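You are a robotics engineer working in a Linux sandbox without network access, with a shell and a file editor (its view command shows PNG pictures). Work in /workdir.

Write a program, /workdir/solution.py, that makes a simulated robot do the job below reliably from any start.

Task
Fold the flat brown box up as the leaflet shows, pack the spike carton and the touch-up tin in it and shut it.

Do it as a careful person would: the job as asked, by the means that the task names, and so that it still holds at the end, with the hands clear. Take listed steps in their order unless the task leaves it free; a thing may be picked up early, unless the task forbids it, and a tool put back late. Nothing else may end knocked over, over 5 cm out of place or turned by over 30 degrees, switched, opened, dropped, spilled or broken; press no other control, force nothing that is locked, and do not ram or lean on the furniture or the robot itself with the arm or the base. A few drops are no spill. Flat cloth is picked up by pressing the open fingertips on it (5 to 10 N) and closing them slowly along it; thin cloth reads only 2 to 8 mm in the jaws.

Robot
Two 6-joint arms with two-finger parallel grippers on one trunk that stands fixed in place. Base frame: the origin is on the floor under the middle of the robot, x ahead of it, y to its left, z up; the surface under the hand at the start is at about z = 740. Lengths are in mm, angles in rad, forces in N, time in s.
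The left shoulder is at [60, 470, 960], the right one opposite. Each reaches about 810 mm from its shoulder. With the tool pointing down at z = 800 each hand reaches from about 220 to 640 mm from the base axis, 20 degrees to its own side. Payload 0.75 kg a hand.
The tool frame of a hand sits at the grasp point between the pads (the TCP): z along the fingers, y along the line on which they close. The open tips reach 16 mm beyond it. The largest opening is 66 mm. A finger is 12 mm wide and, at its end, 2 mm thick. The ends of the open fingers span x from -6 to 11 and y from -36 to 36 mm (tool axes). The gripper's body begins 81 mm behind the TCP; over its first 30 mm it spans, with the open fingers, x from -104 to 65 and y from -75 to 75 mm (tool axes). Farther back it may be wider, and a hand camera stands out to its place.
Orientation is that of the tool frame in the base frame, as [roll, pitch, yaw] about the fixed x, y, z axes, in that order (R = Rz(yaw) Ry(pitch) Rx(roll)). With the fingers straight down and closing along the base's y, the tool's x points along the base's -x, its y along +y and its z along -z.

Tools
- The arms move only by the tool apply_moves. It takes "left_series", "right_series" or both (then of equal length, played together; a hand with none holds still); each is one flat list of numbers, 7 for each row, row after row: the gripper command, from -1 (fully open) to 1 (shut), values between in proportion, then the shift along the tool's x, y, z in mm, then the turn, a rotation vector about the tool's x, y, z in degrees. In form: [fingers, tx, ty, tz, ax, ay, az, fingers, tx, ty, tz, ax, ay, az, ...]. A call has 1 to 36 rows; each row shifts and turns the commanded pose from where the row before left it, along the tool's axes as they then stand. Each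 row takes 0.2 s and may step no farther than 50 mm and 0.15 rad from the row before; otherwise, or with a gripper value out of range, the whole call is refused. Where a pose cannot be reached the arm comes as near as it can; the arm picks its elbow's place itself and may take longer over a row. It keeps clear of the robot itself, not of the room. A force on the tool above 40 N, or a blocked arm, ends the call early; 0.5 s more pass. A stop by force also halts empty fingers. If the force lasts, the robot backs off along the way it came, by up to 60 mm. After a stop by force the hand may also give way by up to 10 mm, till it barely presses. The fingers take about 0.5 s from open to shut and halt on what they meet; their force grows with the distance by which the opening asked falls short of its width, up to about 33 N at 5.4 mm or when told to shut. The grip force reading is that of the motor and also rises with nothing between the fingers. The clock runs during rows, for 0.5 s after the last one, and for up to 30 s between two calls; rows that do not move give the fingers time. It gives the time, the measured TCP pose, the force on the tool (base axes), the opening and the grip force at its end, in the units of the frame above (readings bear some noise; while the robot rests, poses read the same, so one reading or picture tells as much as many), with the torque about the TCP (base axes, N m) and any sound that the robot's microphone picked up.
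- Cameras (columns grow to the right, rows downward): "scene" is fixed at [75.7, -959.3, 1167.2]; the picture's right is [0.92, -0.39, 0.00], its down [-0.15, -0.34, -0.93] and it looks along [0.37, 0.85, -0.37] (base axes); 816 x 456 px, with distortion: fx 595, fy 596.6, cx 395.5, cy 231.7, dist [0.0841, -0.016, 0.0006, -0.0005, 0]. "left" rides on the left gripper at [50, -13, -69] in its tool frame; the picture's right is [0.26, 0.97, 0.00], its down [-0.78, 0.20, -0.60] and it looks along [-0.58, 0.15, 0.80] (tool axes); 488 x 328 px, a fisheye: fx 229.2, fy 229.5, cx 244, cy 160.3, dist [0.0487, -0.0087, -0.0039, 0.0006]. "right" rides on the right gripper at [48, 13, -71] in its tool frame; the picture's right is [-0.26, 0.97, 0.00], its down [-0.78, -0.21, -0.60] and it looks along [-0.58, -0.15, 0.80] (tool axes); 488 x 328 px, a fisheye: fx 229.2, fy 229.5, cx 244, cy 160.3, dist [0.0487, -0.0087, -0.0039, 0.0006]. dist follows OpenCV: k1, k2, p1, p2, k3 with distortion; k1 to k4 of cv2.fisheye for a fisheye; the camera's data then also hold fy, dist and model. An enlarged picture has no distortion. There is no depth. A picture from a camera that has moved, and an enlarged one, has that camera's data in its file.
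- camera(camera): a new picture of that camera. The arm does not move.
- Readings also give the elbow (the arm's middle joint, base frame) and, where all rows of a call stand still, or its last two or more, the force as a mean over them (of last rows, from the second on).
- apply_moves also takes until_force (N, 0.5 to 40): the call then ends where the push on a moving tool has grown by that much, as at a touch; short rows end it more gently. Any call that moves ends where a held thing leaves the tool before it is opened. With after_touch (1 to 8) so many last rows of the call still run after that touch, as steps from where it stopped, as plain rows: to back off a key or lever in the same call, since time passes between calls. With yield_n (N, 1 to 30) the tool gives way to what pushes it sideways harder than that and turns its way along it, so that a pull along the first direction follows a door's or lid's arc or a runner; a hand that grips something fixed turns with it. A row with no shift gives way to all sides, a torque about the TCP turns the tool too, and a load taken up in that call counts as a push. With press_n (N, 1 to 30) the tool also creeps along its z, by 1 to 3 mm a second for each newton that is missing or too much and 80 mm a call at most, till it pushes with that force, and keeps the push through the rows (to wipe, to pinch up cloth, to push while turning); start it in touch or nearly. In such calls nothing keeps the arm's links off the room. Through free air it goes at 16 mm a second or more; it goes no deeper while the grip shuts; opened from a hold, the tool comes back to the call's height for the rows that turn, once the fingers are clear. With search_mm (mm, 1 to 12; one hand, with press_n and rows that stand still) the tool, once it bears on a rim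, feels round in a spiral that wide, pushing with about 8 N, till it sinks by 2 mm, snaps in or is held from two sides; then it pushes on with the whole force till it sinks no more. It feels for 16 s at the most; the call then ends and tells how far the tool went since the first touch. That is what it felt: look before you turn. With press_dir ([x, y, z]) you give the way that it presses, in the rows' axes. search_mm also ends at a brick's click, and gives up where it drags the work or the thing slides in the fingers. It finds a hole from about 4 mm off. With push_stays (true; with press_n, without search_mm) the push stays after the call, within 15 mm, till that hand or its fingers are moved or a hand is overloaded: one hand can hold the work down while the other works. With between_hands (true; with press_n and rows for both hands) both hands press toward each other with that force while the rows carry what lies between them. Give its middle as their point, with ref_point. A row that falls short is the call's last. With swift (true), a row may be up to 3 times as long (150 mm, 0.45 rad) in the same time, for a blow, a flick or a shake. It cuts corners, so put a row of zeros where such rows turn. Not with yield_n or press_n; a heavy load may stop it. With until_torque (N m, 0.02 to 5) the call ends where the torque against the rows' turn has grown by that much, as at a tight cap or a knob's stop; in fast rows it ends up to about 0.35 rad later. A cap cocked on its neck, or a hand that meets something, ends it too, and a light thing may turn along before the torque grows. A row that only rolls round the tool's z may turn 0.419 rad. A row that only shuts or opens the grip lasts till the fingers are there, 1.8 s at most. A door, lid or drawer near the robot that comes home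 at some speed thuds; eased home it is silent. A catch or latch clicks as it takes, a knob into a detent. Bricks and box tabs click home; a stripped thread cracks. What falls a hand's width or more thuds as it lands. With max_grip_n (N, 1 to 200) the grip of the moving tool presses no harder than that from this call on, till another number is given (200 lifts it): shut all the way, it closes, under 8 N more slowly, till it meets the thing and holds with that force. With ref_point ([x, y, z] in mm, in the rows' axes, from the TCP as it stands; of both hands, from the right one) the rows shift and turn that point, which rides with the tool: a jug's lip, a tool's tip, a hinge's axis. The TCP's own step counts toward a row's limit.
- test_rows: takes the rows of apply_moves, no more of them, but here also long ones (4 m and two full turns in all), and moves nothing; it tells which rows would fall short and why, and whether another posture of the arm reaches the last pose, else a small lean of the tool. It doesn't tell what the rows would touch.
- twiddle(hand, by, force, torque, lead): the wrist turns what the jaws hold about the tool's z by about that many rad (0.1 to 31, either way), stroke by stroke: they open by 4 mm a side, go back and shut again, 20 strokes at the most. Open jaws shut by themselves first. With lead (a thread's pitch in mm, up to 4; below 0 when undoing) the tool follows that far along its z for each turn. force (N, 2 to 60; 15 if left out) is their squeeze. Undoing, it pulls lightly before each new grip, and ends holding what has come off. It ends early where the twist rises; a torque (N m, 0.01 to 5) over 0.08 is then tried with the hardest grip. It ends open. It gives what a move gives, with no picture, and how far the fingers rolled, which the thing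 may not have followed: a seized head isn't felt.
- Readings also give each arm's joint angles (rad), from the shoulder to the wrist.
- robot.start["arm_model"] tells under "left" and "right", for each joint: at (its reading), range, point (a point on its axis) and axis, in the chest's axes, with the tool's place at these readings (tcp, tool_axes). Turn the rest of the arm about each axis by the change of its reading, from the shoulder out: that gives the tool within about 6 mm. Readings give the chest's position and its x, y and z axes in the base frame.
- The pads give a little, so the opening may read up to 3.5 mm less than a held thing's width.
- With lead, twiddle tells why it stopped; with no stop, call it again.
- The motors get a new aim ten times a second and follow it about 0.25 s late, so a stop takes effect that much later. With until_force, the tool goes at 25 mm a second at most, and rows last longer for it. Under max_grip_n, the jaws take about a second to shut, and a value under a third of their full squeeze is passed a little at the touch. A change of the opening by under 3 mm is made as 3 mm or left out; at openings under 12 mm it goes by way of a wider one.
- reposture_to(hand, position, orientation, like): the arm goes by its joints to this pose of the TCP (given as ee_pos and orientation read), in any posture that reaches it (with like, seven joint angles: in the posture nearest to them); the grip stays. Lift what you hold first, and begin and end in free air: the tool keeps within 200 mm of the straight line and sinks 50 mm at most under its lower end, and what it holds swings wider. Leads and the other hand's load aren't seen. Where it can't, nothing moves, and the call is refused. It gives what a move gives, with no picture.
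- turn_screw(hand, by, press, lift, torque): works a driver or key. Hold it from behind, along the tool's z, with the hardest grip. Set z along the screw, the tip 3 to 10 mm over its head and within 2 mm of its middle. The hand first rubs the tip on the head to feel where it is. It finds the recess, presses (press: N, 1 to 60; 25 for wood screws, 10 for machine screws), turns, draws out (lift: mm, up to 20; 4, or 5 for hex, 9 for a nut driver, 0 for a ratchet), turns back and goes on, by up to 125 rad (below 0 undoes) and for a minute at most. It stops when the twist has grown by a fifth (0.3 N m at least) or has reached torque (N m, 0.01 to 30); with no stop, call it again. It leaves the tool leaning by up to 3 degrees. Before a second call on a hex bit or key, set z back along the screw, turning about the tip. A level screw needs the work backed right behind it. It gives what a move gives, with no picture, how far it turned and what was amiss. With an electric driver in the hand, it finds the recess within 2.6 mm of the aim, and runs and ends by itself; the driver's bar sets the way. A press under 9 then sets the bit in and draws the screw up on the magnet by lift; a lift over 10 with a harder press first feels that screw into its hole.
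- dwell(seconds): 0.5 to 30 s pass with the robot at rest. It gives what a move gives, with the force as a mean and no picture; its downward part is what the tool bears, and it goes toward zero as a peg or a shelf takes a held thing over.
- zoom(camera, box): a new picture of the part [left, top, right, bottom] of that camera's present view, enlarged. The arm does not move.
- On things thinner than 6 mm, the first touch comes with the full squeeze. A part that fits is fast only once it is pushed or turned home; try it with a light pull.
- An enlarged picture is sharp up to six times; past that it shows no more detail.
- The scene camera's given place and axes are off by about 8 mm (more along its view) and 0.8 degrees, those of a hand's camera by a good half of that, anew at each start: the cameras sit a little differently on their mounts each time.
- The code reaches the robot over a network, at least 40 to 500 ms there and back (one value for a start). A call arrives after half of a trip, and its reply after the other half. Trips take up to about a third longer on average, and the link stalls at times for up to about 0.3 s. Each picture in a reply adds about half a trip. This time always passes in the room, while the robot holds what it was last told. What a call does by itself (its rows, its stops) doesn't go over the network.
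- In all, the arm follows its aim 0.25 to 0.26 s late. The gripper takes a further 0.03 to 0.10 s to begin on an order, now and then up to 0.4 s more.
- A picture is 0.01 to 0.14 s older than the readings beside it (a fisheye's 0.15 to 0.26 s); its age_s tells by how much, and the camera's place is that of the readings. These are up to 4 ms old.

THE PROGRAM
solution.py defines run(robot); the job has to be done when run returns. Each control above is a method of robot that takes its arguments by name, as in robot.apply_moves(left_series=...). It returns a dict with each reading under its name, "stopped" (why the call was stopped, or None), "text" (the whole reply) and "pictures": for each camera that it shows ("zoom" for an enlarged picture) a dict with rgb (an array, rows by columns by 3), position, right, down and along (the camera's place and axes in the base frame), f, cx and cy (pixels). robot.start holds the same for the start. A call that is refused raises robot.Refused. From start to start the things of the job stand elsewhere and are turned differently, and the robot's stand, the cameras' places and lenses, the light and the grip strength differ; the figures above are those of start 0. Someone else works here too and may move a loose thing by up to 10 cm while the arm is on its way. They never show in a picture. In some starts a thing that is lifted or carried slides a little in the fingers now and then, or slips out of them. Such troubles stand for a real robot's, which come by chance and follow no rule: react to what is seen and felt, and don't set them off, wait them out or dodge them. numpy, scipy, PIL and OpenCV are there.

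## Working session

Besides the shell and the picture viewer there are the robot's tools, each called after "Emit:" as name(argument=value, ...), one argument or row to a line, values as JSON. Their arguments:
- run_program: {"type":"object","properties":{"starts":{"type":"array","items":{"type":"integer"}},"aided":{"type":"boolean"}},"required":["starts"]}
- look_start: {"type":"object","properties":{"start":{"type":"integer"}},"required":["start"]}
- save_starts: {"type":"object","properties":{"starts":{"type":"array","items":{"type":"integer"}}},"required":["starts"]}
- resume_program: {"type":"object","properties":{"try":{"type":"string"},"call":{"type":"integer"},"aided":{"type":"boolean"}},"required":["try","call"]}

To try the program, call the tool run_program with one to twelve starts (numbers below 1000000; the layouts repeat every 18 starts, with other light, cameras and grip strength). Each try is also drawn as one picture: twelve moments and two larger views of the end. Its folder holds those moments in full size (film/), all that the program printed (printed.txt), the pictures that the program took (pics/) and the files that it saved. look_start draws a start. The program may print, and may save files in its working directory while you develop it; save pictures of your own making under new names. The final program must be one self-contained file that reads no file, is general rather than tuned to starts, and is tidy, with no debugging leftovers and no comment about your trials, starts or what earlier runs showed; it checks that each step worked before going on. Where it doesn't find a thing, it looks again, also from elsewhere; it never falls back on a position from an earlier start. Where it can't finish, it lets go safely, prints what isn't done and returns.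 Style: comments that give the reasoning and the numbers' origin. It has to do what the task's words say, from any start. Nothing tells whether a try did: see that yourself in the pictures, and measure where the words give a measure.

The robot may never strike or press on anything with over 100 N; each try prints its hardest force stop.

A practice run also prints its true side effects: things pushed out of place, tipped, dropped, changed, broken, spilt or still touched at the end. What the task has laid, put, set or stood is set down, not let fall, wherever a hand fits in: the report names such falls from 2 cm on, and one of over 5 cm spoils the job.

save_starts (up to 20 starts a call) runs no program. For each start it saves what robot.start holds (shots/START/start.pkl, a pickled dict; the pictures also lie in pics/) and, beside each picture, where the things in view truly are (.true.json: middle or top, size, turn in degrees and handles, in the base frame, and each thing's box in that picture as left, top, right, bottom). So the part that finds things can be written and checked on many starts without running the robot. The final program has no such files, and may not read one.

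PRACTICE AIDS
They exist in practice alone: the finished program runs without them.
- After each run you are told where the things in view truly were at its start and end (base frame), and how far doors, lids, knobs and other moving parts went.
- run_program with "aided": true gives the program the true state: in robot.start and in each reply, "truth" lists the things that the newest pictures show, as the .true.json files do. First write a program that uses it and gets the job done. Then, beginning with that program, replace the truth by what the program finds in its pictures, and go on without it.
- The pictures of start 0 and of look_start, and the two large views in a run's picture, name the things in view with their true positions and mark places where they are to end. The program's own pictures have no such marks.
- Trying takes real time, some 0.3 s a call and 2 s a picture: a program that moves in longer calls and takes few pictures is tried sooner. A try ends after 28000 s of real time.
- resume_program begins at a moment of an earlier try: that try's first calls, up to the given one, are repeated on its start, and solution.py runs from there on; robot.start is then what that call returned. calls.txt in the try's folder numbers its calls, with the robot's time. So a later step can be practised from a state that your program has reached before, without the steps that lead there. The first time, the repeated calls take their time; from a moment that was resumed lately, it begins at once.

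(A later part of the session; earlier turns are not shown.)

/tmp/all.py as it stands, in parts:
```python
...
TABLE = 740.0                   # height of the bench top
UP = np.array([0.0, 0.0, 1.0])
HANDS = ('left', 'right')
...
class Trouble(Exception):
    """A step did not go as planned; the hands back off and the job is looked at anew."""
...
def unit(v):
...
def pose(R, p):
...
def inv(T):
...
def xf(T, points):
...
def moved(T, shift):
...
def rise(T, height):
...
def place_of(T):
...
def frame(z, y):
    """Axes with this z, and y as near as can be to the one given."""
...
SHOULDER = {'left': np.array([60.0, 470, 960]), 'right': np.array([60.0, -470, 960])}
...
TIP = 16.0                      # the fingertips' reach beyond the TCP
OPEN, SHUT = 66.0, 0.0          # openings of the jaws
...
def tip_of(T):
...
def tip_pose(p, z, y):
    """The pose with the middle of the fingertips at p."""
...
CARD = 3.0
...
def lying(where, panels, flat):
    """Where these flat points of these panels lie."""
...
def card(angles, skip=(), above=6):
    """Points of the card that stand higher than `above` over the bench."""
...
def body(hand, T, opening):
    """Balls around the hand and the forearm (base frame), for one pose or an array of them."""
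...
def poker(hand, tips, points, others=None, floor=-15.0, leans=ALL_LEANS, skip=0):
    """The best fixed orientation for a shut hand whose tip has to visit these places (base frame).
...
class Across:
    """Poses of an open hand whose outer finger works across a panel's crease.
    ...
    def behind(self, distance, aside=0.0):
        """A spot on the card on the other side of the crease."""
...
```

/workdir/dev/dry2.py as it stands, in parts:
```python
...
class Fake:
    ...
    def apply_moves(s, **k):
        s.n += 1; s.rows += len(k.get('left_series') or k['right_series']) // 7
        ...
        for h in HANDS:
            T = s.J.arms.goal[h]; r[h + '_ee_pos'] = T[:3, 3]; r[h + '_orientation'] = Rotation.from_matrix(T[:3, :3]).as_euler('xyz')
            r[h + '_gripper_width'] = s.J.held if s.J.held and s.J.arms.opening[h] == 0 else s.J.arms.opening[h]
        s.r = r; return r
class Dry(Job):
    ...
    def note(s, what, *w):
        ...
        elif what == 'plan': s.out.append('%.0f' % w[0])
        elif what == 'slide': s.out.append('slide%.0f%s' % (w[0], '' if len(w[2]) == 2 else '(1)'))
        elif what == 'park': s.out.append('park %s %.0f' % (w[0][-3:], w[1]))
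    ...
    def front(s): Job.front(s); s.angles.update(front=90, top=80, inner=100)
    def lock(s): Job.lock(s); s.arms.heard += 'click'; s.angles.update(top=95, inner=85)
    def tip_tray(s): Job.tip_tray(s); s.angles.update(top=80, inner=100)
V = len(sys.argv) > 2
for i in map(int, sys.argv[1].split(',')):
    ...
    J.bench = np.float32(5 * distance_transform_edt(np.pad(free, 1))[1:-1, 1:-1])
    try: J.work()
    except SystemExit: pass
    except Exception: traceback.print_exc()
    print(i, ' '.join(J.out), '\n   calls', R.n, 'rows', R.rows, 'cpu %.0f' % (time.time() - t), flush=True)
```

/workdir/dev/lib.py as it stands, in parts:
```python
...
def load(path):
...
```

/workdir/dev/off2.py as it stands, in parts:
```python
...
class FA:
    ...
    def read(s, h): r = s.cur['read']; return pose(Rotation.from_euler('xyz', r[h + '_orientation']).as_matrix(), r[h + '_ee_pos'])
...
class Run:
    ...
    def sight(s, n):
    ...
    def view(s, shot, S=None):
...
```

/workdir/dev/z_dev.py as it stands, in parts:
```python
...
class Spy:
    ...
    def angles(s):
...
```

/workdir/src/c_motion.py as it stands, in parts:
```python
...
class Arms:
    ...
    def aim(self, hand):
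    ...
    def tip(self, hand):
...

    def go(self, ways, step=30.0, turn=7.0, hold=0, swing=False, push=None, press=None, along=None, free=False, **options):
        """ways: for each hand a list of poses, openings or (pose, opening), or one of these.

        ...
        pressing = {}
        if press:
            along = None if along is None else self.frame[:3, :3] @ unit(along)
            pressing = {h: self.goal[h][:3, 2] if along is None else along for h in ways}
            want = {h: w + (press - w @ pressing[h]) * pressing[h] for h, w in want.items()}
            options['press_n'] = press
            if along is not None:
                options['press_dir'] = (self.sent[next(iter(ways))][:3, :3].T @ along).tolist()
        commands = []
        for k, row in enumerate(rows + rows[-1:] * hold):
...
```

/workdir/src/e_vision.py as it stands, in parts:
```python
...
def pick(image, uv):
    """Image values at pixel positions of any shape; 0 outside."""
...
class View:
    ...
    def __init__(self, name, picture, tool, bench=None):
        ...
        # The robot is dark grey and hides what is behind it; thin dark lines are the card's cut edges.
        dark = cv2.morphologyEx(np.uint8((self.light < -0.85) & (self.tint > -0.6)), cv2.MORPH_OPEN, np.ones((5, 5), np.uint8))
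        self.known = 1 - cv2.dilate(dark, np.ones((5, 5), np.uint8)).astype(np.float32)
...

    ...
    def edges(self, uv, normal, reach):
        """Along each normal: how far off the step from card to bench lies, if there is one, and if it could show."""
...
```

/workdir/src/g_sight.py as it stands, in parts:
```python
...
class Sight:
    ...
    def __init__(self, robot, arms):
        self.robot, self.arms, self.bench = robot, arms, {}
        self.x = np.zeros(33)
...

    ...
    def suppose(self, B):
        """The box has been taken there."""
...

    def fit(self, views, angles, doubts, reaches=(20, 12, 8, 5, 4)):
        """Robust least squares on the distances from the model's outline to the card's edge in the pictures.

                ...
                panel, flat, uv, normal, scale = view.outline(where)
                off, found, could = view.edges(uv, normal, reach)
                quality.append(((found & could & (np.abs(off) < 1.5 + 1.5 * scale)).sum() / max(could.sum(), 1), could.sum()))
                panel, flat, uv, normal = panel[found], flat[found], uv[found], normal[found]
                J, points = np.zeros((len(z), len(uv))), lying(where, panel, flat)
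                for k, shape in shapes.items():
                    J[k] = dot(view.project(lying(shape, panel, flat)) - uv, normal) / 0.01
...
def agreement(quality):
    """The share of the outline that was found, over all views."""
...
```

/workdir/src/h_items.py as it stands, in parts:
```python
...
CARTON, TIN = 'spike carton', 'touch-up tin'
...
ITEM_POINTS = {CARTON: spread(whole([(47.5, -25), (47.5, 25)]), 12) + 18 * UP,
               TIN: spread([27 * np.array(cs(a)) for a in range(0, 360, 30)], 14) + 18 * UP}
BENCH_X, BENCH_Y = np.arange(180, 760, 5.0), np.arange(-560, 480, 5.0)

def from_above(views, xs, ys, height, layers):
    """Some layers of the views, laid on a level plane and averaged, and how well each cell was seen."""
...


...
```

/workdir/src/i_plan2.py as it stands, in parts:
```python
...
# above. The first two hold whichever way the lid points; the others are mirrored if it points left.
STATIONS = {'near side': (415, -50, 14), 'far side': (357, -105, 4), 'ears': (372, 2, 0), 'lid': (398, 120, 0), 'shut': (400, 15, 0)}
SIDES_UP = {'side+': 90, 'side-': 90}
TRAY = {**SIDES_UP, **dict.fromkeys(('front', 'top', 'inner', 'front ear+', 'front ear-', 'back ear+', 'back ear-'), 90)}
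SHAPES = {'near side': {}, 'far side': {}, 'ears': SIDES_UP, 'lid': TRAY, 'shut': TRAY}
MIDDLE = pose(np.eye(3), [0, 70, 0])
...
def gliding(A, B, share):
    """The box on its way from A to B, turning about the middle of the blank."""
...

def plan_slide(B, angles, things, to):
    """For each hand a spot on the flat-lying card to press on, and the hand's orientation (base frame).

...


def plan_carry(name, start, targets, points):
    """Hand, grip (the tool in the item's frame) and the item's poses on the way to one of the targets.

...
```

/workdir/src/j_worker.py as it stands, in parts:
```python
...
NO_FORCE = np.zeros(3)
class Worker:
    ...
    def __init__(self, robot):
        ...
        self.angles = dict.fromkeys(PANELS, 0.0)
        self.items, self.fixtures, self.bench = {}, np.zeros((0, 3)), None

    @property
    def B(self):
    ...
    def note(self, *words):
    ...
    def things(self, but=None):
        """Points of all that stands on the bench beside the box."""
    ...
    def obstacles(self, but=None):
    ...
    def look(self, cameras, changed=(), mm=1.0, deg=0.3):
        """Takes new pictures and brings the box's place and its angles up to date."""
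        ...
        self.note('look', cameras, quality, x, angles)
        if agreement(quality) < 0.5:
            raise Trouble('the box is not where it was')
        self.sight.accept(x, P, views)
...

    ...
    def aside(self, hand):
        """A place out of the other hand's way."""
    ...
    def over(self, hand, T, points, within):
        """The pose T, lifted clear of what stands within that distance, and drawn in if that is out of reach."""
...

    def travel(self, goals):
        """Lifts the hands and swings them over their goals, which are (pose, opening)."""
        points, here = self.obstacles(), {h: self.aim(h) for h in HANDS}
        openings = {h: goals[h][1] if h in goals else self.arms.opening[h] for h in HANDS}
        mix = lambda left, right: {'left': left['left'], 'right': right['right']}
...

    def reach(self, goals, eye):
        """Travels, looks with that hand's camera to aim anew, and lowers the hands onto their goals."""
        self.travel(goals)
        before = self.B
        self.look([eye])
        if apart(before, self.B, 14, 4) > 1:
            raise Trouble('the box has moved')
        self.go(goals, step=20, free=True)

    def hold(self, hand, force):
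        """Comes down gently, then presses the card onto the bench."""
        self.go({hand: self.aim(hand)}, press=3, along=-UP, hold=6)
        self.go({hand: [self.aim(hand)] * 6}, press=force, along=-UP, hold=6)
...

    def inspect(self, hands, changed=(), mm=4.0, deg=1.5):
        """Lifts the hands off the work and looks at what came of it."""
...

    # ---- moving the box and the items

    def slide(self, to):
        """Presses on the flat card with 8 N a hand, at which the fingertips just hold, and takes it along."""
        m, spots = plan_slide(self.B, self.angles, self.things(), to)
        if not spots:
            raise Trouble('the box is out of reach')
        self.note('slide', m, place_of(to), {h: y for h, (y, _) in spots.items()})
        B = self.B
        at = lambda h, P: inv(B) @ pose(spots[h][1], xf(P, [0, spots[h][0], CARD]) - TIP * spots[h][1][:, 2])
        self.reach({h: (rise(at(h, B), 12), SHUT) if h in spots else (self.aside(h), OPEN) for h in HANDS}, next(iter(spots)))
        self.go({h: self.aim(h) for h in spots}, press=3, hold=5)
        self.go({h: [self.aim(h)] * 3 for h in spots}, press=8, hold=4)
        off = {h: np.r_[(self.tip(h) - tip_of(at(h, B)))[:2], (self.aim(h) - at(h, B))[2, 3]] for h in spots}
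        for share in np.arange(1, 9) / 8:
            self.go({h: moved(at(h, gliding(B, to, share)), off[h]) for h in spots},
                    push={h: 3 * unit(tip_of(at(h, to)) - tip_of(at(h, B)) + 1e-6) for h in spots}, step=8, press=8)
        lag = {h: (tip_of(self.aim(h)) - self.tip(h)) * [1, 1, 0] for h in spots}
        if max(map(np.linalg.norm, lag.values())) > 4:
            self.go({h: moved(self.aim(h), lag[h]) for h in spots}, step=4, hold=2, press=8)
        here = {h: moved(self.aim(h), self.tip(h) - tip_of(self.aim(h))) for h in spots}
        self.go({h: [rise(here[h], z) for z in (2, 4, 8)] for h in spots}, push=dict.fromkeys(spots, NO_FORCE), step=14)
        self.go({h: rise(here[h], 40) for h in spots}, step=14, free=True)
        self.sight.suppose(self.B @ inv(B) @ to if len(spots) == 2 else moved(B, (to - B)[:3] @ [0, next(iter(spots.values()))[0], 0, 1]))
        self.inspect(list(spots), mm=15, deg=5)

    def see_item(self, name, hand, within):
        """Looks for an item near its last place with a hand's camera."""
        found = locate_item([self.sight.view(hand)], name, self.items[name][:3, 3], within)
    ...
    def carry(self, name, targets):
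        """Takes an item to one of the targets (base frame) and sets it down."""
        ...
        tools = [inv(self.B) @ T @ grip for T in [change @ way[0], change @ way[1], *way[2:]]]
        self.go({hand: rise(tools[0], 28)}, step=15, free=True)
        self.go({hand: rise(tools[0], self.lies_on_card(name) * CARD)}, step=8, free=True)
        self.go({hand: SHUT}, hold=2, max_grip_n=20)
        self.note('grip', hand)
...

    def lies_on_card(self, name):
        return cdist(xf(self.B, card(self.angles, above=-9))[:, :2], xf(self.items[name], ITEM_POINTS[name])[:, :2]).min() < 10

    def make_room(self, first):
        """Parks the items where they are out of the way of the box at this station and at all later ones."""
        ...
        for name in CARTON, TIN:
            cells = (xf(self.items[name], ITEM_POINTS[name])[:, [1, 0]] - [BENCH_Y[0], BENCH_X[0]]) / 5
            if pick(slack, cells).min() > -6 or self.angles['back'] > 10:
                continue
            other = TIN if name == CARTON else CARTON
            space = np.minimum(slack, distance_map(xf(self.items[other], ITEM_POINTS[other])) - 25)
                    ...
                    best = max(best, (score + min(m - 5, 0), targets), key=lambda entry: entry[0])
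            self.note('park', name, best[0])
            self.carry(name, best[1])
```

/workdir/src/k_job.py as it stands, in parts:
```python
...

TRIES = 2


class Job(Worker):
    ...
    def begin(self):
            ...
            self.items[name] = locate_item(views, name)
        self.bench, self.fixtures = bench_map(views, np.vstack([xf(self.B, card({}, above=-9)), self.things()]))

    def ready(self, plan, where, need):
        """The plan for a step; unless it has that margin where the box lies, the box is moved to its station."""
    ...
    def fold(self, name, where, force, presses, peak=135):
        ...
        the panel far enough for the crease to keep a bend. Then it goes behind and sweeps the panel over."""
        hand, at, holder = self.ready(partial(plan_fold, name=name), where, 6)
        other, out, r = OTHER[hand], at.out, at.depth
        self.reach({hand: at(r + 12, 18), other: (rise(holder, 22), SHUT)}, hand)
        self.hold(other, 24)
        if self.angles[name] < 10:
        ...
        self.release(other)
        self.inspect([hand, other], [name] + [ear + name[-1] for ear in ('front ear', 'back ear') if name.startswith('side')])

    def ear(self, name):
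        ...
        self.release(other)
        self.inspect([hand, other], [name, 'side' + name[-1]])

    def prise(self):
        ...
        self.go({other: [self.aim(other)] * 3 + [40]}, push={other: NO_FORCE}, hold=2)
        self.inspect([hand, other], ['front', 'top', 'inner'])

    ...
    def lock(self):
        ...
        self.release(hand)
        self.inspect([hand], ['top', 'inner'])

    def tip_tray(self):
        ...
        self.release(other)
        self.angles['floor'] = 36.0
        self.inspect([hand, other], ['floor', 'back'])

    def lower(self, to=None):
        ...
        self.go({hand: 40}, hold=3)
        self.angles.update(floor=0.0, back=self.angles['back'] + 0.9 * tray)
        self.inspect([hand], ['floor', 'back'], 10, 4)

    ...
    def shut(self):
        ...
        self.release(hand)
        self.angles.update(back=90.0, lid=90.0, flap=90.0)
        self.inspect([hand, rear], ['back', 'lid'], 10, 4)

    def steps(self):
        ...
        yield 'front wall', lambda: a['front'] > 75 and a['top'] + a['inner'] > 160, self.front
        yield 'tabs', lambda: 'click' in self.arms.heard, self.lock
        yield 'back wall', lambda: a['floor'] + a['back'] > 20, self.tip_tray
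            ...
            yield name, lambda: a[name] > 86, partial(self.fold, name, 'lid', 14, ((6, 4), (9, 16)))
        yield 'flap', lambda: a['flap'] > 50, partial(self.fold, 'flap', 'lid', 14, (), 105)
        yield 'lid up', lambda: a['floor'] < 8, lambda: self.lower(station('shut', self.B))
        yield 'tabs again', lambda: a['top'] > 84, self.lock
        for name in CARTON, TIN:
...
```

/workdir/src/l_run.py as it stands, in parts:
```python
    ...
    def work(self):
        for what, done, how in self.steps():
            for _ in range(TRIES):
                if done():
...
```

```bash
cd /workdir; python3 - <<'E'
def sub(f, a, b, n=1):
    s=open('src/'+f).read(); assert s.count(a)>=1, (f,a); open('src/'+f,'w').write(s.replace(a,b) if n==0 else s.replace(a,b,n))
def cut(f, a, z, b):
    s=open('src/'+f).read(); i=s.index(a); j=s.index(z,i); open('src/'+f,'w').write(s[:i]+b+s[j:])
cut('c_motion.py', "        if press:\n            along = None", "        commands = []", """        if press:
            # The robot takes one direction in tool axes for both hands, so two hands get their mean.
            way = unit(sum(self.goal[h][:3, :3].T @ self.frame[:3, :3] @ along for h in ways))
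            pressing = {h: self.goal[h][:3, :3] @ way for h in ways}
            want = {h: w + (press - w @ pressing[h]) * pressing[h] for h, w in want.items()}
            options.update(press_n=press, press_dir=way.tolist())
""")
sub('c_motion.py', "press=None, along=None,", "press=None, along=-UP,")
sub('c_motion.py', "The robot takes one direction", "The robot takes one direction")
for f in 'j_worker.py','k_job.py':
    sub(f, ", along=-UP,", ",", 0)

cut('i_plan2.py', "def plan_slide(", "def plan_carry(", '''def plan_slide(B, angles, things, to, bench):
    """For each hand a spot on the flat-lying card to press on and its orientation (base frame), and where
    the box will be. Two hands steer it; where only one reaches, that drags it 100 mm of the way."""
    tipped = angles['floor'] > 10
    ys = [140, 170, 230, 270] + ([] if tipped else [-30, 20, 110] + [-170, -110] * (angles['front'] < 5))
    spots = np.array([(x, y, CARD) for x in (0, -55, 55) for y in ys])
    shift = (to @ MIDDLE - B @ MIDDLE)[:3, 3]
    best = -15.0, None
    for end, count in (to, 2), (moved(B, shift * min(1, 100 / np.linalg.norm(shift))), 1):
        places = [gliding(B, end, share) for share in (0, 0.5, 1)]
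        points = [np.vstack([xf(P, card(angles)), things]) for P in places]
        tips = np.array([xf(P, spots) for P in places])
        # Best are spots on the middle line that are not far from the shoulder; all need the bench under them.
        cost = {h: np.maximum(np.linalg.norm(tips - SHOULDER[h], axis=-1).max(0) - 580, 0) / 8 + abs(spots[:, 0]) / 20
                + 99 * (on_bench(bench, tips).min(0) < 12) for h in HANDS}
        if count == 2:
            span = (spots[:, None, 1] - spots[None, :, 1]) * np.sign(B[1, 1])
            both = np.add.outer(*cost.values()) + abs(span - 290) / 60 + 99 * (span < (125 if tipped else 190))
            choices = [(both[i, j], {'left': i, 'right': j}) for i, j in np.ndindex(both.shape)]
        else:
            choices = [(cost[h][i], {h: i}) for h in HANDS for i in range(len(spots))]
        for price, choice in sorted(choices, key=lambda entry: entry[0])[:30]:
            m, balls, found = 20.0, None, {}
            for hand, i in choice.items():
                k, R = poker(hand, tips[:, i], points, balls, best[0] + price) if m - price > best[0] else (m, None)
                if R is None:
                    break
                m, found[hand] = min(m, k), (spots[i], R)
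                balls = [body(hand, pose(R, tip - TIP * R[:, 2]), SHUT) for tip in tips[:, i]]
            else:
                best = max(best, (m - price, (found, end)), key=lambda entry: entry[0])
        if best[1]:
            break
    return best


''')
sub('i_plan2.py', "'lid': (398, 120, 0), 'shut': (400, 15, 0)}", "'lid': (398, 120, 0),\n            'flap': (398, 180, 0), 'shut': (400, 15, 0)}")
sub('i_plan2.py', "'lid': TRAY, 'shut': TRAY}", "'lid': TRAY, 'flap': TRAY, 'shut': TRAY}")
sub('h_items.py', "def from_above(", '''def on_bench(chart, points):
    """What a chart of the bench says at these points."""
    return pick(chart, (points[..., [1, 0]] - [BENCH_Y[0], BENCH_X[0]]) / 5)


def from_above(''')
cut('j_worker.py', "    def slide(", "    def see_item(", '''    def slide(self, to):
        """Presses on the flat card with 8 N a hand, at which the fingertips just hold, and takes it along."""
        m, plan = plan_slide(self.B, self.angles, self.things(), to, self.bench)
        if not plan:
            raise Trouble('the box is out of reach')
        (spots, to), B = plan, self.B
        self.note('slide', m, place_of(to), *[spot[:2] for spot, _ in spots.values()])
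        at = lambda h, P: inv(B) @ pose(spots[h][1], xf(P, spots[h][0]) - TIP * spots[h][1][:, 2])
        self.reach({h: (rise(at(h, B), 12), SHUT) if h in spots else (self.aside(h), OPEN) for h in HANDS}, next(iter(spots)))
        self.go({h: self.aim(h) for h in spots}, press=3, hold=5)
        self.go({h: [self.aim(h)] * 3 for h in spots}, press=8, hold=4)
        off = {h: np.r_[(self.tip(h) - tip_of(at(h, B)))[:2], (self.aim(h) - at(h, B))[2, 3]] for h in spots}
        for shares in (0.17, 0.33), (0.5, 0.67), (0.83, 1):
            self.go({h: [moved(at(h, gliding(B, to, share)), off[h]) for share in shares] for h in spots},
                    push={h: 3 * unit(tip_of(at(h, to)) - tip_of(at(h, B)) + 1e-6) for h in spots}, step=8, press=8)
            self.note('slid', *spots)
        lag = {h: (tip_of(self.aim(h)) - self.tip(h)) * [1, 1, 0] for h in spots}
        if max(map(np.linalg.norm, lag.values())) > 4:
            self.go({h: moved(self.aim(h), lag[h]) for h in spots}, step=4, hold=2, press=8)
        here = {h: moved(self.aim(h), self.tip(h) - tip_of(self.aim(h))) for h in spots}
        self.go({h: [rise(here[h], z) for z in (2, 4, 8)] for h in spots}, push=dict.fromkeys(spots, NO_FORCE), step=14)
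        self.go({h: rise(here[h], 40) for h in spots}, step=14, free=True)
        self.sight.suppose(self.B @ inv(B) @ to)
        self.inspect(mm=15, deg=5)

''')
cut('j_worker.py', "    def inspect(", "    # ---- moving the box", '''    def inspect(self, expected=(), about_y=0.0, mm=4.0, deg=1.5):
        """Looks at what came of a step, from both ends of the box, which shows between the open fingers.

        expected: the angles that the step should have left; they are measured. about_y: where on the box."""
        self.angles.update(expected)
        x, y = np.clip(xf(self.B, [0, about_y, 0])[:2], (350, -110), (420, 110))
        points, goals = self.obstacles(), {}
        for hand, side in zip(HANDS, (1, -1)):
            T = inv(self.B) @ tip_pose([x, y + 165 * side, TABLE + 160], -UP, [side, 0, 0])
            goals[hand] = self.over(hand, T, points, 130), OPEN
        self.travel(goals, 25)
        return self.look([*HANDS, 'scene'], list(expected), mm, deg)

''')
sub('j_worker.py', '''    def travel(self, goals):
        """Lifts the hands and swings them over their goals, which are (pose, opening)."""
        points, here = self.obstacles(), {h: self.aim(h) for h in HANDS}
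''','''    def travel(self, goals, higher=0):
        """Lifts the hands and swings them over their goals, which are (pose, opening)."""
        points, here = self.obstacles() + higher * UP, {h: self.aim(h) for h in HANDS}
''')
sub('j_worker.py', '''        self.travel(goals)
        before = self.B
''','''        self.travel({h: (T, OPEN if h == eye else opening) for h, (T, opening) in goals.items()})
        before = self.B
''')
sub('j_worker.py', "        self.go(goals, step=20, free=True)\n", "        self.go({h: [opening] * 2 * (opening != self.arms.opening[h]) + [T] for h, (T, opening) in goals.items()}, step=20, free=True)\n")
sub('j_worker.py', '''        self.go({hand: rise(tools[0], 28)}, step=15, free=True)
        self.go({hand: rise(tools[0], self.lies_on_card(name) * CARD)}, step=8, free=True)
''','''        self.go({hand: rise(tools[0], 40)}, step=15, free=True)
        self.go({hand: rise(tools[0], 22)}, step=8, free=True)
        # The fingertips feel for what the item lies on; they close 7 mm above that.
        self.go({hand: self.aim(hand)}, press=2, hold=12)
        self.note('felt', hand)
        if self.tip(hand)[2] > tip_of(tools[0])[2] + 9:
            raise Trouble(f'a finger has landed on the {name}')
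        self.go({hand: rise(self.aim(hand), 7)}, push={hand: NO_FORCE}, step=4, free=True)
''')
cut('j_worker.py', "    def lies_on_card(", "    def make_room(", "")
cut('j_worker.py', "            cells = (xf(self.items[name]", "            other = TIN", '''            now = on_bench(slack, xf(self.items[name], ITEM_POINTS[name])).min()
            if now > -6 or self.angles['back'] > 10:
                continue
''')
cut('j_worker.py', "            self.note('park', name", "\x00" if 0 else "            self.carry(name, best[1])", '''            self.note('park', name, best[0], float(now))
            if best[1] is None or on_bench(slack, xf(best[1][0], ITEM_POINTS[name])).min() < now + 8:
                continue
''')
sub('k_job.py', "self.inspect([hand, other], [name] + [ear + name[-1] for ear in ('front ear', 'back ear') if name.startswith('side')])",
 "ears = {ear + name[-1]: -41 for ear in ('front ear', 'back ear') if name.startswith('side')}\n        self.inspect({name: 0.65 * peak + 6 * bool(presses), **ears}, at.origin[1])")
sub('k_job.py', "self.inspect([hand, other], [name, 'side' + name[-1]])", "self.inspect({name: 80, 'side' + name[-1]: 90})")
sub('k_job.py', "self.inspect([hand, other], ['front', 'top', 'inner'])", "self.inspect({'front': 23, 'top': 0, 'inner': 0}, -80)")
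sub('k_job.py', "self.inspect([hand, other], ['front', 'top', 'inner'])", "self.inspect({'front': 90, 'top': 80, 'inner': 100}, -40)")
sub('k_job.py', "self.inspect([hand], ['top', 'inner'])", "self.pressed = True\n        self.inspect({'top': 90, 'inner': 90}, -40)")
sub('k_job.py', "        self.angles['floor'] = 36.0\n        self.inspect([hand, other], ['floor', 'back'])", "        self.pressed = False\n        self.inspect({'floor': 36, 'back': 0}, 60)")
sub('k_job.py', "        self.angles.update(floor=0.0, back=self.angles['back'] + 0.9 * tray)\n        self.inspect([hand], ['floor', 'back'], 10, 4)", "        self.inspect({'floor': 0, 'back': self.angles['back'] + 0.9 * tray}, 60, 10, 4)")
sub('k_job.py', "        self.angles.update(back=90.0, lid=90.0, flap=90.0)\n        self.inspect([hand, rear], ['back', 'lid'], 10, 4)", "        self.inspect({'back': 88, 'lid': 95, 'flap': 85}, 0, 10, 4)")
sub('k_job.py', "lambda: 'click' in self.arms.heard, self.lock", "lambda: self.pressed, self.lock")
sub('k_job.py', "lambda: a['top'] > 84, self.lock", "lambda: self.pressed, self.lock")
sub('k_job.py', "partial(self.fold, 'flap', 'lid', 14, (), 105)", "partial(self.fold, 'flap', 'flap', 14, (), 105)")
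sub('k_job.py', """        hand, at, holder = self.ready(partial(plan_fold, name=name), where, 6)
""", """        borne = on_bench(self.bench, xf(self.B, Across(name, 0, 0, 1).behind(-65))) > 5
        hand, at, holder = self.ready(partial(plan_fold, name=name), where, 12 if 'side' in name else 6 if borne else 99)
""")
sub('k_job.py', "self.hold(other, 24)", "self.hold(other, HOLDS[self.tried])")
sub('k_job.py', "TRIES = 2\n", "# Too little force on the holding finger lets the blank slip; too much, with the joints' friction, passes the\n# robot's limit of 40 N. So each new try at a step takes another.\nHOLDS = 21, 24, 18, 22\n")
sub('l_run.py', "for _ in range(TRIES):", "for self.tried in range(len(HOLDS)):")
sub('j_worker.py', "        self.items, self.fixtures, self.bench = {}, np.zeros((0, 3)), None\n", "        self.items, self.fixtures, self.bench = {}, np.zeros((0, 3)), None\n        self.tried, self.pressed = 0, False\n")
# outline points only count in front of the bench
sub('e_vision.py', "(self.light < -0.85) & (self.tint > -0.6))", "(self.light < np.where(self.tint > -0.6, -0.85, -2)))")
sub('g_sight.py', "self.robot, self.arms, self.bench = robot, arms, {}", "self.robot, self.arms, self.bench, self.chart = robot, arms, {}, None")
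sub('g_sight.py', "                off, found, could = view.edges(uv, normal, reach)\n", """                off, found, could = view.edges(uv, normal, reach)
                if self.chart is not None:
                    backed = self.backed(view, lying(where, panel, flat))
                    found, could = found & backed, could & backed
""")
sub('g_sight.py', "    def fit(self", '''    def backed(self, view, points):
        """Which of these points show in front of the bench; floor and wall have the card's colour."""
        ray = points - view.T[:3, 3]
        return on_bench(self.chart, points + ray * (TABLE - points[:, 2:]) / np.minimum(ray[:, 2:], -1)) > 8

    def fit(self''')
sub('k_job.py', "self.things()]))\n", "self.things()]))\n        self.sight.chart = self.bench\n")
sub('j_worker.py', "        if agreement(quality) < 0.5:\n", "        if agreement(quality) < 0.5 and sum(count for _, count in quality) > 25:\n")
E
grep -n "along=" src/j_worker.py src/k_job.py; sed -i "s/def lock(s): Job.lock(s); s.arms.heard += 'click';/def lock(s): Job.lock(s);/" dev/dry2.py
cat > /tmp/bmaps.py <<'E'
exec(open('/workdir/dev/off2.py').read())
out={}
for d in sorted(glob.glob('/workdir/runs/0[7-9]*_start*')):
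    try: st=pickle.load(open(d+'/states.pkl','rb'))
    except Exception: continue
    J=st[min(st)]['job']
    if J.get('bench') is not None: out[int(d.split('start')[1])%18]=(J['bench'],J['fixtures'])
print(sorted(out)); pickle.dump(out,open('/workdir/dev/benches.pkl','wb'))
E
python3 /tmp/bmaps.py
python3 - <<'E'
s=open('/workdir/dev/dry2.py').read()
s=s.replace("    try: J.work()","    if i % 18 in BM: J.bench, J.fixtures = BM[i % 18]\n    try: J.work()").replace("V = len(sys.argv) > 2","V = len(sys.argv) > 2; BM = pickle.load(open('/workdir/dev/benches.pkl', 'rb'))")
s=s.replace("'' if len(w[2]) == 2 else '(1)'","'' if len(w) == 4 else '(1)'")
open('/workdir/dev/dry2.py','w').write(s)
E
(python3 dev/dry2.py 0,1,7,8,11 > /tmp/d1.txt 2>&1 &) ; timeout 500 python3 dev/dry2.py 13,15,16,17 > /tmp/d2.txt 2>&1; sleep 45; cat /tmp/d1.txt /tmp/d2.txt
```

```text
src/k_job.py:76:            self.go({hand: [self.aim(hand)] * 3}, press=newtons, along=-UP - 0.5 * out, hold=rows)
src/k_job.py:183:        self.go({hand: [self.aim(hand)] * 3}, press=5, along=forward, hold=4)
src/k_job.py:189:                    along=c * forward - s * UP, push={hand: 1.5 * (end > start) * (s * forward + c * UP)}, hold=15 * (start == end))
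[0, 1, 2, 3, 4, 5, 7, 8, 10, 11, 13, 14, 15, 16, 17]
Traceback (most recent call last):
  File "/workdir/dev/dry2.py", line 57, in <module>
    try: J.work()
         ~~~~~~^^
  File "/tmp/all.py", line 1725, in work
    how()
    ~~~^^
  File "/workdir/dev/dry2.py", line 32, in fold
    Job.fold(s, name, *a, **k); s.angles[name] = 62 if name == 'flap' else 93 if 'side' in name else 100
    ~~~~~~~~^^^^^^^^^^^^^^^^^^
  File "/tmp/all.py", line 1466, in fold
    borne = on_bench(self.bench, xf(self.B, Across(name, 0, 0, 1).behind(-65))) > 5
            ~~~~~~~~^^^^^^^^^^^^^^^^^^^^^^^^^^^^^^^^^^^^^^^^^^^^^^^^^^^^^^^^^^^
  File "/tmp/all.py", line 954, in on_bench
    return pick(chart, (points[..., [1, 0]] - [BENCH_Y[0], BENCH_X[0]]) / 5)
  File "/tmp/all.py", line 445, in pick
    return values.reshape(-1, *image.shape[2:])[:len(flat)].reshape(*uv.shape[:-1], *image.shape[2:])
           ~~~~~~~~~~~~~~~~~~~~~~~~~~~~~~~~~~~~~~~~~~~~~~~~~~~~~~~~^^^^^^^^^^^^^^^^^^^^^^^^^^^^^^^^^^
TypeError: reshape() takes exactly 1 argument (0 given)
0 | near side: 
   calls 0 rows 0 cpu 0
Traceback (most recent call last):
  File "/workdir/dev/dry2.py", line 57, in <module>
    try: J.work()
         ~~~~~~^^
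  File "/tmp/all.py", line 1725, in work
    how()
    ~~~^^
  File "/workdir/dev/dry2.py", line 32, in fold
    Job.fold(s, name, *a, **k); s.angles[name] = 62 if name == 'flap' else 93 if 'side' in name else 100
    ~~~~~~~~^^^^^^^^^^^^^^^^^^
  File "/tmp/all.py", line 1466, in fold
    borne = on_bench(self.bench, xf(self.B, Across(name, 0, 0, 1).behind(-65))) > 5
            ~~~~~~~~^^^^^^^^^^^^^^^^^^^^^^^^^^^^^^^^^^^^^^^^^^^^^^^^^^^^^^^^^^^
  File "/tmp/all.py", line 954, in on_bench
    return pick(chart, (points[..., [1, 0]] - [BENCH_Y[0], BENCH_X[0]]) / 5)
  File "/tmp/all.py", line 445, in pick
    return values.reshape(-1, *image.shape[2:])[:len(flat)].reshape(*uv.shape[:-1], *image.shape[2:])
           ~~~~~~~~~~~~~~~~~~~~~~~~~~~~~~~~~~~~~~~~~~~~~~~~~~~~~~~~^^^^^^^^^^^^^^^^^^^^^^^^^^^^^^^^^^
TypeError: reshape() takes exactly 1 argument (0 given)
1 | near side: 
   calls 0 rows 0 cpu 0
Traceback (most recent call last):
  File "/workdir/dev/dry2.py", line 57, in <module>
    try: J.work()
         ~~~~~~^^
  File "/tmp/all.py", line 1725, in work
    how()
    ~~~^^
  File "/workdir/dev/dry2.py", line 32, in fold
    Job.fold(s, name, *a, **k); s.angles[name] = 62 if name == 'flap' else 93 if 'side' in name else 100
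    ~~~~~~~~^^^^^^^^^^^^^^^^^^
  File "/tmp/all.py", line 1466, in fold
    borne = on_bench(self.bench, xf(self.B, Across(name, 0, 0, 1).behind(-65))) > 5
            ~~~~~~~~^^^^^^^^^^^^^^^^^^^^^^^^^^^^^^^^^^^^^^^^^^^^^^^^^^^^^^^^^^^
  File "/tmp/all.py", line 954, in on_bench
    return pick(chart, (points[..., [1, 0]] - [BENCH_Y[0], BENCH_X[0]]) / 5)
  File "/tmp/all.py", line 445, in pick
    return values.reshape(-1, *image.shape[2:])[:len(flat)].reshape(*uv.shape[:-1], *image.shape[2:])
           ~~~~~~~~~~~~~~~~~~~~~~~~~~~~~~~~~~~~~~~~~~~~~~~~~~~~~~~~^^^^^^^^^^^^^^^^^^^^^^^^^^^^^^^^^^
TypeError: reshape() takes exactly 1 argument (0 given)
7 | near side: 
   calls 0 rows 0 cpu 0
Traceback (most recent call last):
  File "/workdir/dev/dry2.py", line 57, in <module>
    try: J.work()
         ~~~~~~^^
  File "/tmp/all.py", line 1725, in work
    how()
    ~~~^^
  File "/workdir/dev/dry2.py", line 32, in fold
    Job.fold(s, name, *a, **k); s.angles[name] = 62 if name == 'flap' else 93 if 'side' in name else 100
    ~~~~~~~~^^^^^^^^^^^^^^^^^^
  File "/tmp/all.py", line 1466, in fold
    borne = on_bench(self.bench, xf(self.B, Across(name, 0, 0, 1).behind(-65))) > 5
            ~~~~~~~~^^^^^^^^^^^^^^^^^^^^^^^^^^^^^^^^^^^^^^^^^^^^^^^^^^^^^^^^^^^
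  File "/tmp/all.py", line 954, in on_bench
    return pick(chart, (points[..., [1, 0]] - [BENCH_Y[0], BENCH_X[0]]) / 5)
  File "/tmp/all.py", line 445, in pick
    return values.reshape(-1, *image.shape[2:])[:len(flat)].reshape(*uv.shape[:-1], *image.shape[2:])
           ~~~~~~~~~~~~~~~~~~~~~~~~~~~~~~~~~~~~~~~~~~~~~~~~~~~~~~~~^^^^^^^^^^^^^^^^^^^^^^^^^^^^^^^^^^
TypeError: reshape() takes exactly 1 argument (0 given)
8 | near side: 
   calls 0 rows 0 cpu 0
Traceback (most recent call last):
  File "/workdir/dev/dry2.py", line 57, in <module>
    try: J.work()
         ~~~~~~^^
  File "/tmp/all.py", line 1725, in work
    how()
    ~~~^^
  File "/workdir/dev/dry2.py", line 32, in fold
    Job.fold(s, name, *a, **k); s.angles[name] = 62 if name == 'flap' else 93 if 'side' in name else 100
    ~~~~~~~~^^^^^^^^^^^^^^^^^^
  File "/tmp/all.py", line 1466, in fold
    borne = on_bench(self.bench, xf(self.B, Across(name, 0, 0, 1).behind(-65))) > 5
            ~~~~~~~~^^^^^^^^^^^^^^^^^^^^^^^^^^^^^^^^^^^^^^^^^^^^^^^^^^^^^^^^^^^
  File "/tmp/all.py", line 954, in on_bench
    return pick(chart, (points[..., [1, 0]] - [BENCH_Y[0], BENCH_X[0]]) / 5)
  File "/tmp/all.py", line 445, in pick
    return values.reshape(-1, *image.shape[2:])[:len(flat)].reshape(*uv.shape[:-1], *image.shape[2:])
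           ~~~~~~~~~~~~~~~~~~~~~~~~~~~~~~~~~~~~~~~~~~~~~~~~~~~~~~~~^^^^^^^^^^^^^^^^^^^^^^^^^^^^^^^^^^
TypeError: reshape() takes exactly 1 argument (0 given)
11 | near side: 
   calls 0 rows 0 cpu 0
Traceback (most recent call last):
  File "/workdir/dev/dry2.py", line 57, in <module>
    try: J.work()
         ~~~~~~^^
  File "/tmp/all.py", line 1725, in work
    how()
    ~~~^^
  File "/workdir/dev/dry2.py", line 32, in fold
    Job.fold(s, name, *a, **k); s.angles[name] = 62 if name == 'flap' else 93 if 'side' in name else 100
    ~~~~~~~~^^^^^^^^^^^^^^^^^^
  File "/tmp/all.py", line 1466, in fold
    borne = on_bench(self.bench, xf(self.B, Across(name, 0, 0, 1).behind(-65))) > 5
            ~~~~~~~~^^^^^^^^^^^^^^^^^^^^^^^^^^^^^^^^^^^^^^^^^^^^^^^^^^^^^^^^^^^
  File "/tmp/all.py", line 954, in on_bench
    return pick(chart, (points[..., [1, 0]] - [BENCH_Y[0], BENCH_X[0]]) / 5)
  File "/tmp/all.py", line 445, in pick
    return values.reshape(-1, *image.shape[2:])[:len(flat)].reshape(*uv.shape[:-1], *image.shape[2:])
           ~~~~~~~~~~~~~~~~~~~~~~~~~~~~~~~~~~~~~~~~~~~~~~~~~~~~~~~~^^^^^^^^^^^^^^^^^^^^^^^^^^^^^^^^^^
TypeError: reshape() takes exactly 1 argument (0 given)
13 | near side: 
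   calls 0 rows 0 cpu 0
Traceback (most recent call last):
  File "/workdir/dev/dry2.py", line 57, in <module>
    try: J.work()
         ~~~~~~^^
  File "/tmp/all.py", line 1725, in work
    how()
    ~~~^^
  File "/workdir/dev/dry2.py", line 32, in fold
    Job.fold(s, name, *a, **k); s.angles[name] = 62 if name == 'flap' else 93 if 'side' in name else 100
    ~~~~~~~~^^^^^^^^^^^^^^^^^^
  File "/tmp/all.py", line 1466, in fold
    borne = on_bench(self.bench, xf(self.B, Across(name, 0, 0, 1).behind(-65))) > 5
            ~~~~~~~~^^^^^^^^^^^^^^^^^^^^^^^^^^^^^^^^^^^^^^^^^^^^^^^^^^^^^^^^^^^
  File "/tmp/all.py", line 954, in on_bench
    return pick(chart, (points[..., [1, 0]] - [BENCH_Y[0], BENCH_X[0]]) / 5)
  File "/tmp/all.py", line 445, in pick
    return values.reshape(-1, *image.shape[2:])[:len(flat)].reshape(*uv.shape[:-1], *image.shape[2:])
           ~~~~~~~~~~~~~~~~~~~~~~~~~~~~~~~~~~~~~~~~~~~~~~~~~~~~~~~~^^^^^^^^^^^^^^^^^^^^^^^^^^^^^^^^^^
TypeError: reshape() takes exactly 1 argument (0 given)
15 | near side: 
   calls 0 rows 0 cpu 0
Traceback (most recent call last):
  File "/workdir/dev/dry2.py", line 57, in <module>
    try: J.work()
         ~~~~~~^^
  File "/tmp/all.py", line 1725, in work
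    how()
    ~~~^^
  File "/workdir/dev/dry2.py", line 32, in fold
    Job.fold(s, name, *a, **k); s.angles[name] = 62 if name == 'flap' else 93 if 'side' in name else 100
    ~~~~~~~~^^^^^^^^^^^^^^^^^^
  File "/tmp/all.py", line 1466, in fold
    borne = on_bench(self.bench, xf(self.B, Across(name, 0, 0, 1).behind(-65))) > 5
            ~~~~~~~~^^^^^^^^^^^^^^^^^^^^^^^^^^^^^^^^^^^^^^^^^^^^^^^^^^^^^^^^^^^
  File "/tmp/all.py", line 954, in on_bench
    return pick(chart, (points[..., [1, 0]] - [BENCH_Y[0], BENCH_X[0]]) / 5)
  File "/tmp/all.py", line 445, in pick
    return values.reshape(-1, *image.shape[2:])[:len(flat)].reshape(*uv.shape[:-1], *image.shape[2:])
           ~~~~~~~~~~~~~~~~~~~~~~~~~~~~~~~~~~~~~~~~~~~~~~~~~~~~~~~~^^^^^^^^^^^^^^^^^^^^^^^^^^^^^^^^^^
TypeError: reshape() takes exactly 1 argument (0 given)
16 | near side: 
   calls 0 rows 0 cpu 0
Traceback (most recent call last):
  File "/workdir/dev/dry2.py", line 57, in <module>
    try: J.work()
         ~~~~~~^^
  File "/tmp/all.py", line 1725, in work
    how()
    ~~~^^
  File "/workdir/dev/dry2.py", line 32, in fold
    Job.fold(s, name, *a, **k); s.angles[name] = 62 if name == 'flap' else 93 if 'side' in name else 100
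    ~~~~~~~~^^^^^^^^^^^^^^^^^^
  File "/tmp/all.py", line 1466, in fold
    borne = on_bench(self.bench, xf(self.B, Across(name, 0, 0, 1).behind(-65))) > 5
            ~~~~~~~~^^^^^^^^^^^^^^^^^^^^^^^^^^^^^^^^^^^^^^^^^^^^^^^^^^^^^^^^^^^
  File "/tmp/all.py", line 954, in on_bench
    return pick(chart, (points[..., [1, 0]] - [BENCH_Y[0], BENCH_X[0]]) / 5)
  File "/tmp/all.py", line 445, in pick
    return values.reshape(-1, *image.shape[2:])[:len(flat)].reshape(*uv.shape[:-1], *image.shape[2:])
           ~~~~~~~~~~~~~~~~~~~~~~~~~~~~~~~~~~~~~~~~~~~~~~~~~~~~~~~~^^^^^^^^^^^^^^^^^^^^^^^^^^^^^^^^^^
TypeError: reshape() takes exactly 1 argument (0 given)
17 | near side: 
   calls 0 rows 0 cpu 0
```

```bash
cd /workdir; sed -i 's/\.reshape(\*uv.shape\[:-1\], \*image.shape\[2:\])/.reshape(uv.shape[:-1] + image.shape[2:])/' src/e_vision.py; sed -i 's/except Exception: traceback.print_exc()/except Exception: print(traceback.format_exc()[-400:])/' dev/dry2.py
cat > dev/dry.sh <<'E'
#!/bin/bash
cd /workdir; python3 dev/dry2.py $1 > /tmp/d1.txt 2>&1 & python3 dev/dry2.py $2 > /tmp/d2.txt 2>&1; wait; cat /tmp/d1.txt /tmp/d2.txt | sed -E 's/back ear/be/g; s/front ear/fe/g; s/ side//g; s/spike //; s/touch-up //; s/front bent/prise/; s/ \| /|/g' | tr '\n' ' ' | sed -E 's/ +calls ([0-9]+) rows [0-9]+ cpu ([0-9]+) / n\1 cpu\2\n/g'
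E
chmod +x dev/dry.sh; dev/dry.sh 0,1,7,8,11 13,15,16,17
```

```text
0|near: park ton 5 carry22l(575,185,0) TROUBLE a finger has landed on the carton n4 cpu0
1|near: park ton 2 carry21l(630,200,-180) TROUBLE a finger has landed on the carton n4 cpu0
7|near: park ton 9 carry24l(555,195,90) TROUBLE a finger has landed on the carton n4 cpu0
8|near: park ton -4 carry1l(595,120,90) TROUBLE a finger has landed on the carton n4 cpu0
11|near: park ton 6 carry21l(595,235,90) TROUBLE a finger has landed on the carton n4 cpu0
13|near: park ton 0 carry21l(590,115,-60) TROUBLE a finger has landed on the carton n4 cpu0
15|near: park ton 5 carry22l(575,185,0) TROUBLE a finger has landed on the carton n4 cpu0
16|near: park ton 1 carry19l(595,180,-90) TROUBLE a finger has landed on the carton n4 cpu0
17|near: park ton 1 carry5l(590,110,-60) TROUBLE a finger has landed on the carton n4 cpu0
```

```bash
cd /workdir; python3 - <<'E'
s=open('dev/dry2.py').read()
s=s.replace("            T = s.J.arms.goal[h]; r[h","            T = s.J.arms.goal[h]\n            if k.get('press_n') == 2 and h + '_series' in k: T = rise(T, TABLE + 4 - tip_of(T)[2])\n            r[h")
open('dev/dry2.py','w').write(s)
E
dev/dry.sh 0,1,7,8,11 13,15,16,17
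```

```text
0|near: park ton 5 carry22l(575,185,0) park tin -3 carry20l(590,100,-30) slide18 17|far: slide20 13|be+: 20|be-: 23|fe+: 9|fe-: slide20 18|prise: 35|front wall: 14|tabs: 30|back wall: slide20 23|wing+: 8|wing-: 11|flap: 22|lid up:|tabs again: 34|carton: 11 carry11l(374,3,-90)|tin: 18 carry18l(435,3,180)|lid shut: 32 n387 cpu11
1|near: park ton 2 carry21l(630,200,-180) park tin -20 carry-5l(660,115,-30) slide16 17 EASE-6|far: slide20 13|be-: 9|be+: slide20 29|fe-: 18|fe+: 18|prise: 35|front wall: 14|tabs: 30|back wall: slide18 23|wing-: 8|wing+: 11|flap: 22|lid up:|tabs again: 34|carton: 10 carry10l(374,-3,90)|tin: -6 carry-6l(435,-3,150) EASE3|lid shut: 32 n387 cpu12
7|near: park ton 9 carry24l(555,195,90) park tin 8 carry20l(225,185,0) 25|far: slide1 13|be+: 20|be-: 23|fe+: 9|fe-: slide20 18|prise: 35|front wall: 14|tabs: 30|back wall: slide20 23|wing+: 8|wing-: 11|flap: 22|lid up:|tabs again: 34|carton: 14 carry14l(374,3,90)|tin: 5 carry5l(435,3,120)|lid shut: 32 n378 cpu13
8|near: park ton -4 carry1l(595,120,90) park tin -27 carry8r(215,-335,180) slide5 17|far: slide20 13|be-: 9|be+: slide20 29|fe-: 18|fe+: 18|prise: 35|front wall: 14|tabs: 30|back wall: slide18 23|wing-: 8|wing+: 8|flap: slide11 22|lid up:|tabs again: 34|carton: -0 carry-0l(426,-3,90)|tin: 5 carry5r(365,-3,120)|lid shut: 32 n398 cpu12
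11|near: park ton 6 carry21l(595,235,90) park tin -8 carry1l(680,255,0) slide20 17|far: slide20 13|be-: 9|be+: slide20 29|fe-: 18|fe+: 18|prise: 35|front wall: 14|tabs: 30|back wall: slide20 23|wing-: 8|wing+: 11|flap: 22|lid up:|tabs again: 34|carton: 11 carry11l(426,-3,90)|tin: -1 carry-1l(365,-3,30)|lid shut: 32 n387 cpu13
13|near: park ton 0 carry21l(590,115,-60) park tin -26 carry-11l(675,140,-30) slide20(1) slide9 17 EASE-8|far: slide20 13|be+: 20|be-: 23|fe+: 9|fe-: slide19 18|prise: 35|front wall: 14|tabs: 30|back wall: slide20 23|wing+: 8|wing-: 11|flap: 22|lid up:|tabs again: 34|carton: 11 carry11l(426,3,-90)|tin: -12 carry-12l(365,3,150) EASE1|lid shut: 32 n398 cpu15
15|near: park ton 5 carry22l(575,185,0) park tin 3 carry20l(230,190,0) slide2 17|far: slide20 13|be+: 20|be-: 23|fe+: 9|fe-: slide20 18|prise: 35|front wall: 14|tabs: 30|back wall: slide20 23|wing+: 8|wing-: 11|flap: 22|lid up:|tabs again: 34|carton: 12 carry12l(374,3,-90)|tin: 6 carry6l(435,3,150)|lid shut: 32 n387 cpu12
16|near: park ton 1 carry19l(595,180,-90) park tin -5 carry19l(600,70,-30) slide13 17|far: slide20 13|be-: 9|be+: slide20 29|fe-: 18|fe+: 18|prise: 35|front wall: 14|tabs: 30|back wall: slide20 23|wing-: 8|wing+: 8|flap: 22|lid up:|tabs again: 34|carton: 11 carry11l(426,-3,-90)|tin: 6 carry6l(365,-3,30)|lid shut: 32 n387 cpu11
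17|near: park ton 1 carry5l(590,110,-60) park tin -13 carry21l(240,125,30) slide7 17|far: park tin -12 slide20 13|be+: park tin -12 20|be-: park tin -12 23|fe+: park tin -12 9|fe-: park tin -12 slide19 18|prise: park tin -12 35|front wall: park tin -12 14|tabs: park tin -12 30|back wall: slide20 23|wing+: 8|wing-: 11|flap: 22|lid up:|tabs again: 34|carton: 11 carry11l(426,3,-90)|tin: 6 carry6r(365,3,120)|lid shut: 32 n387 cpu17
```

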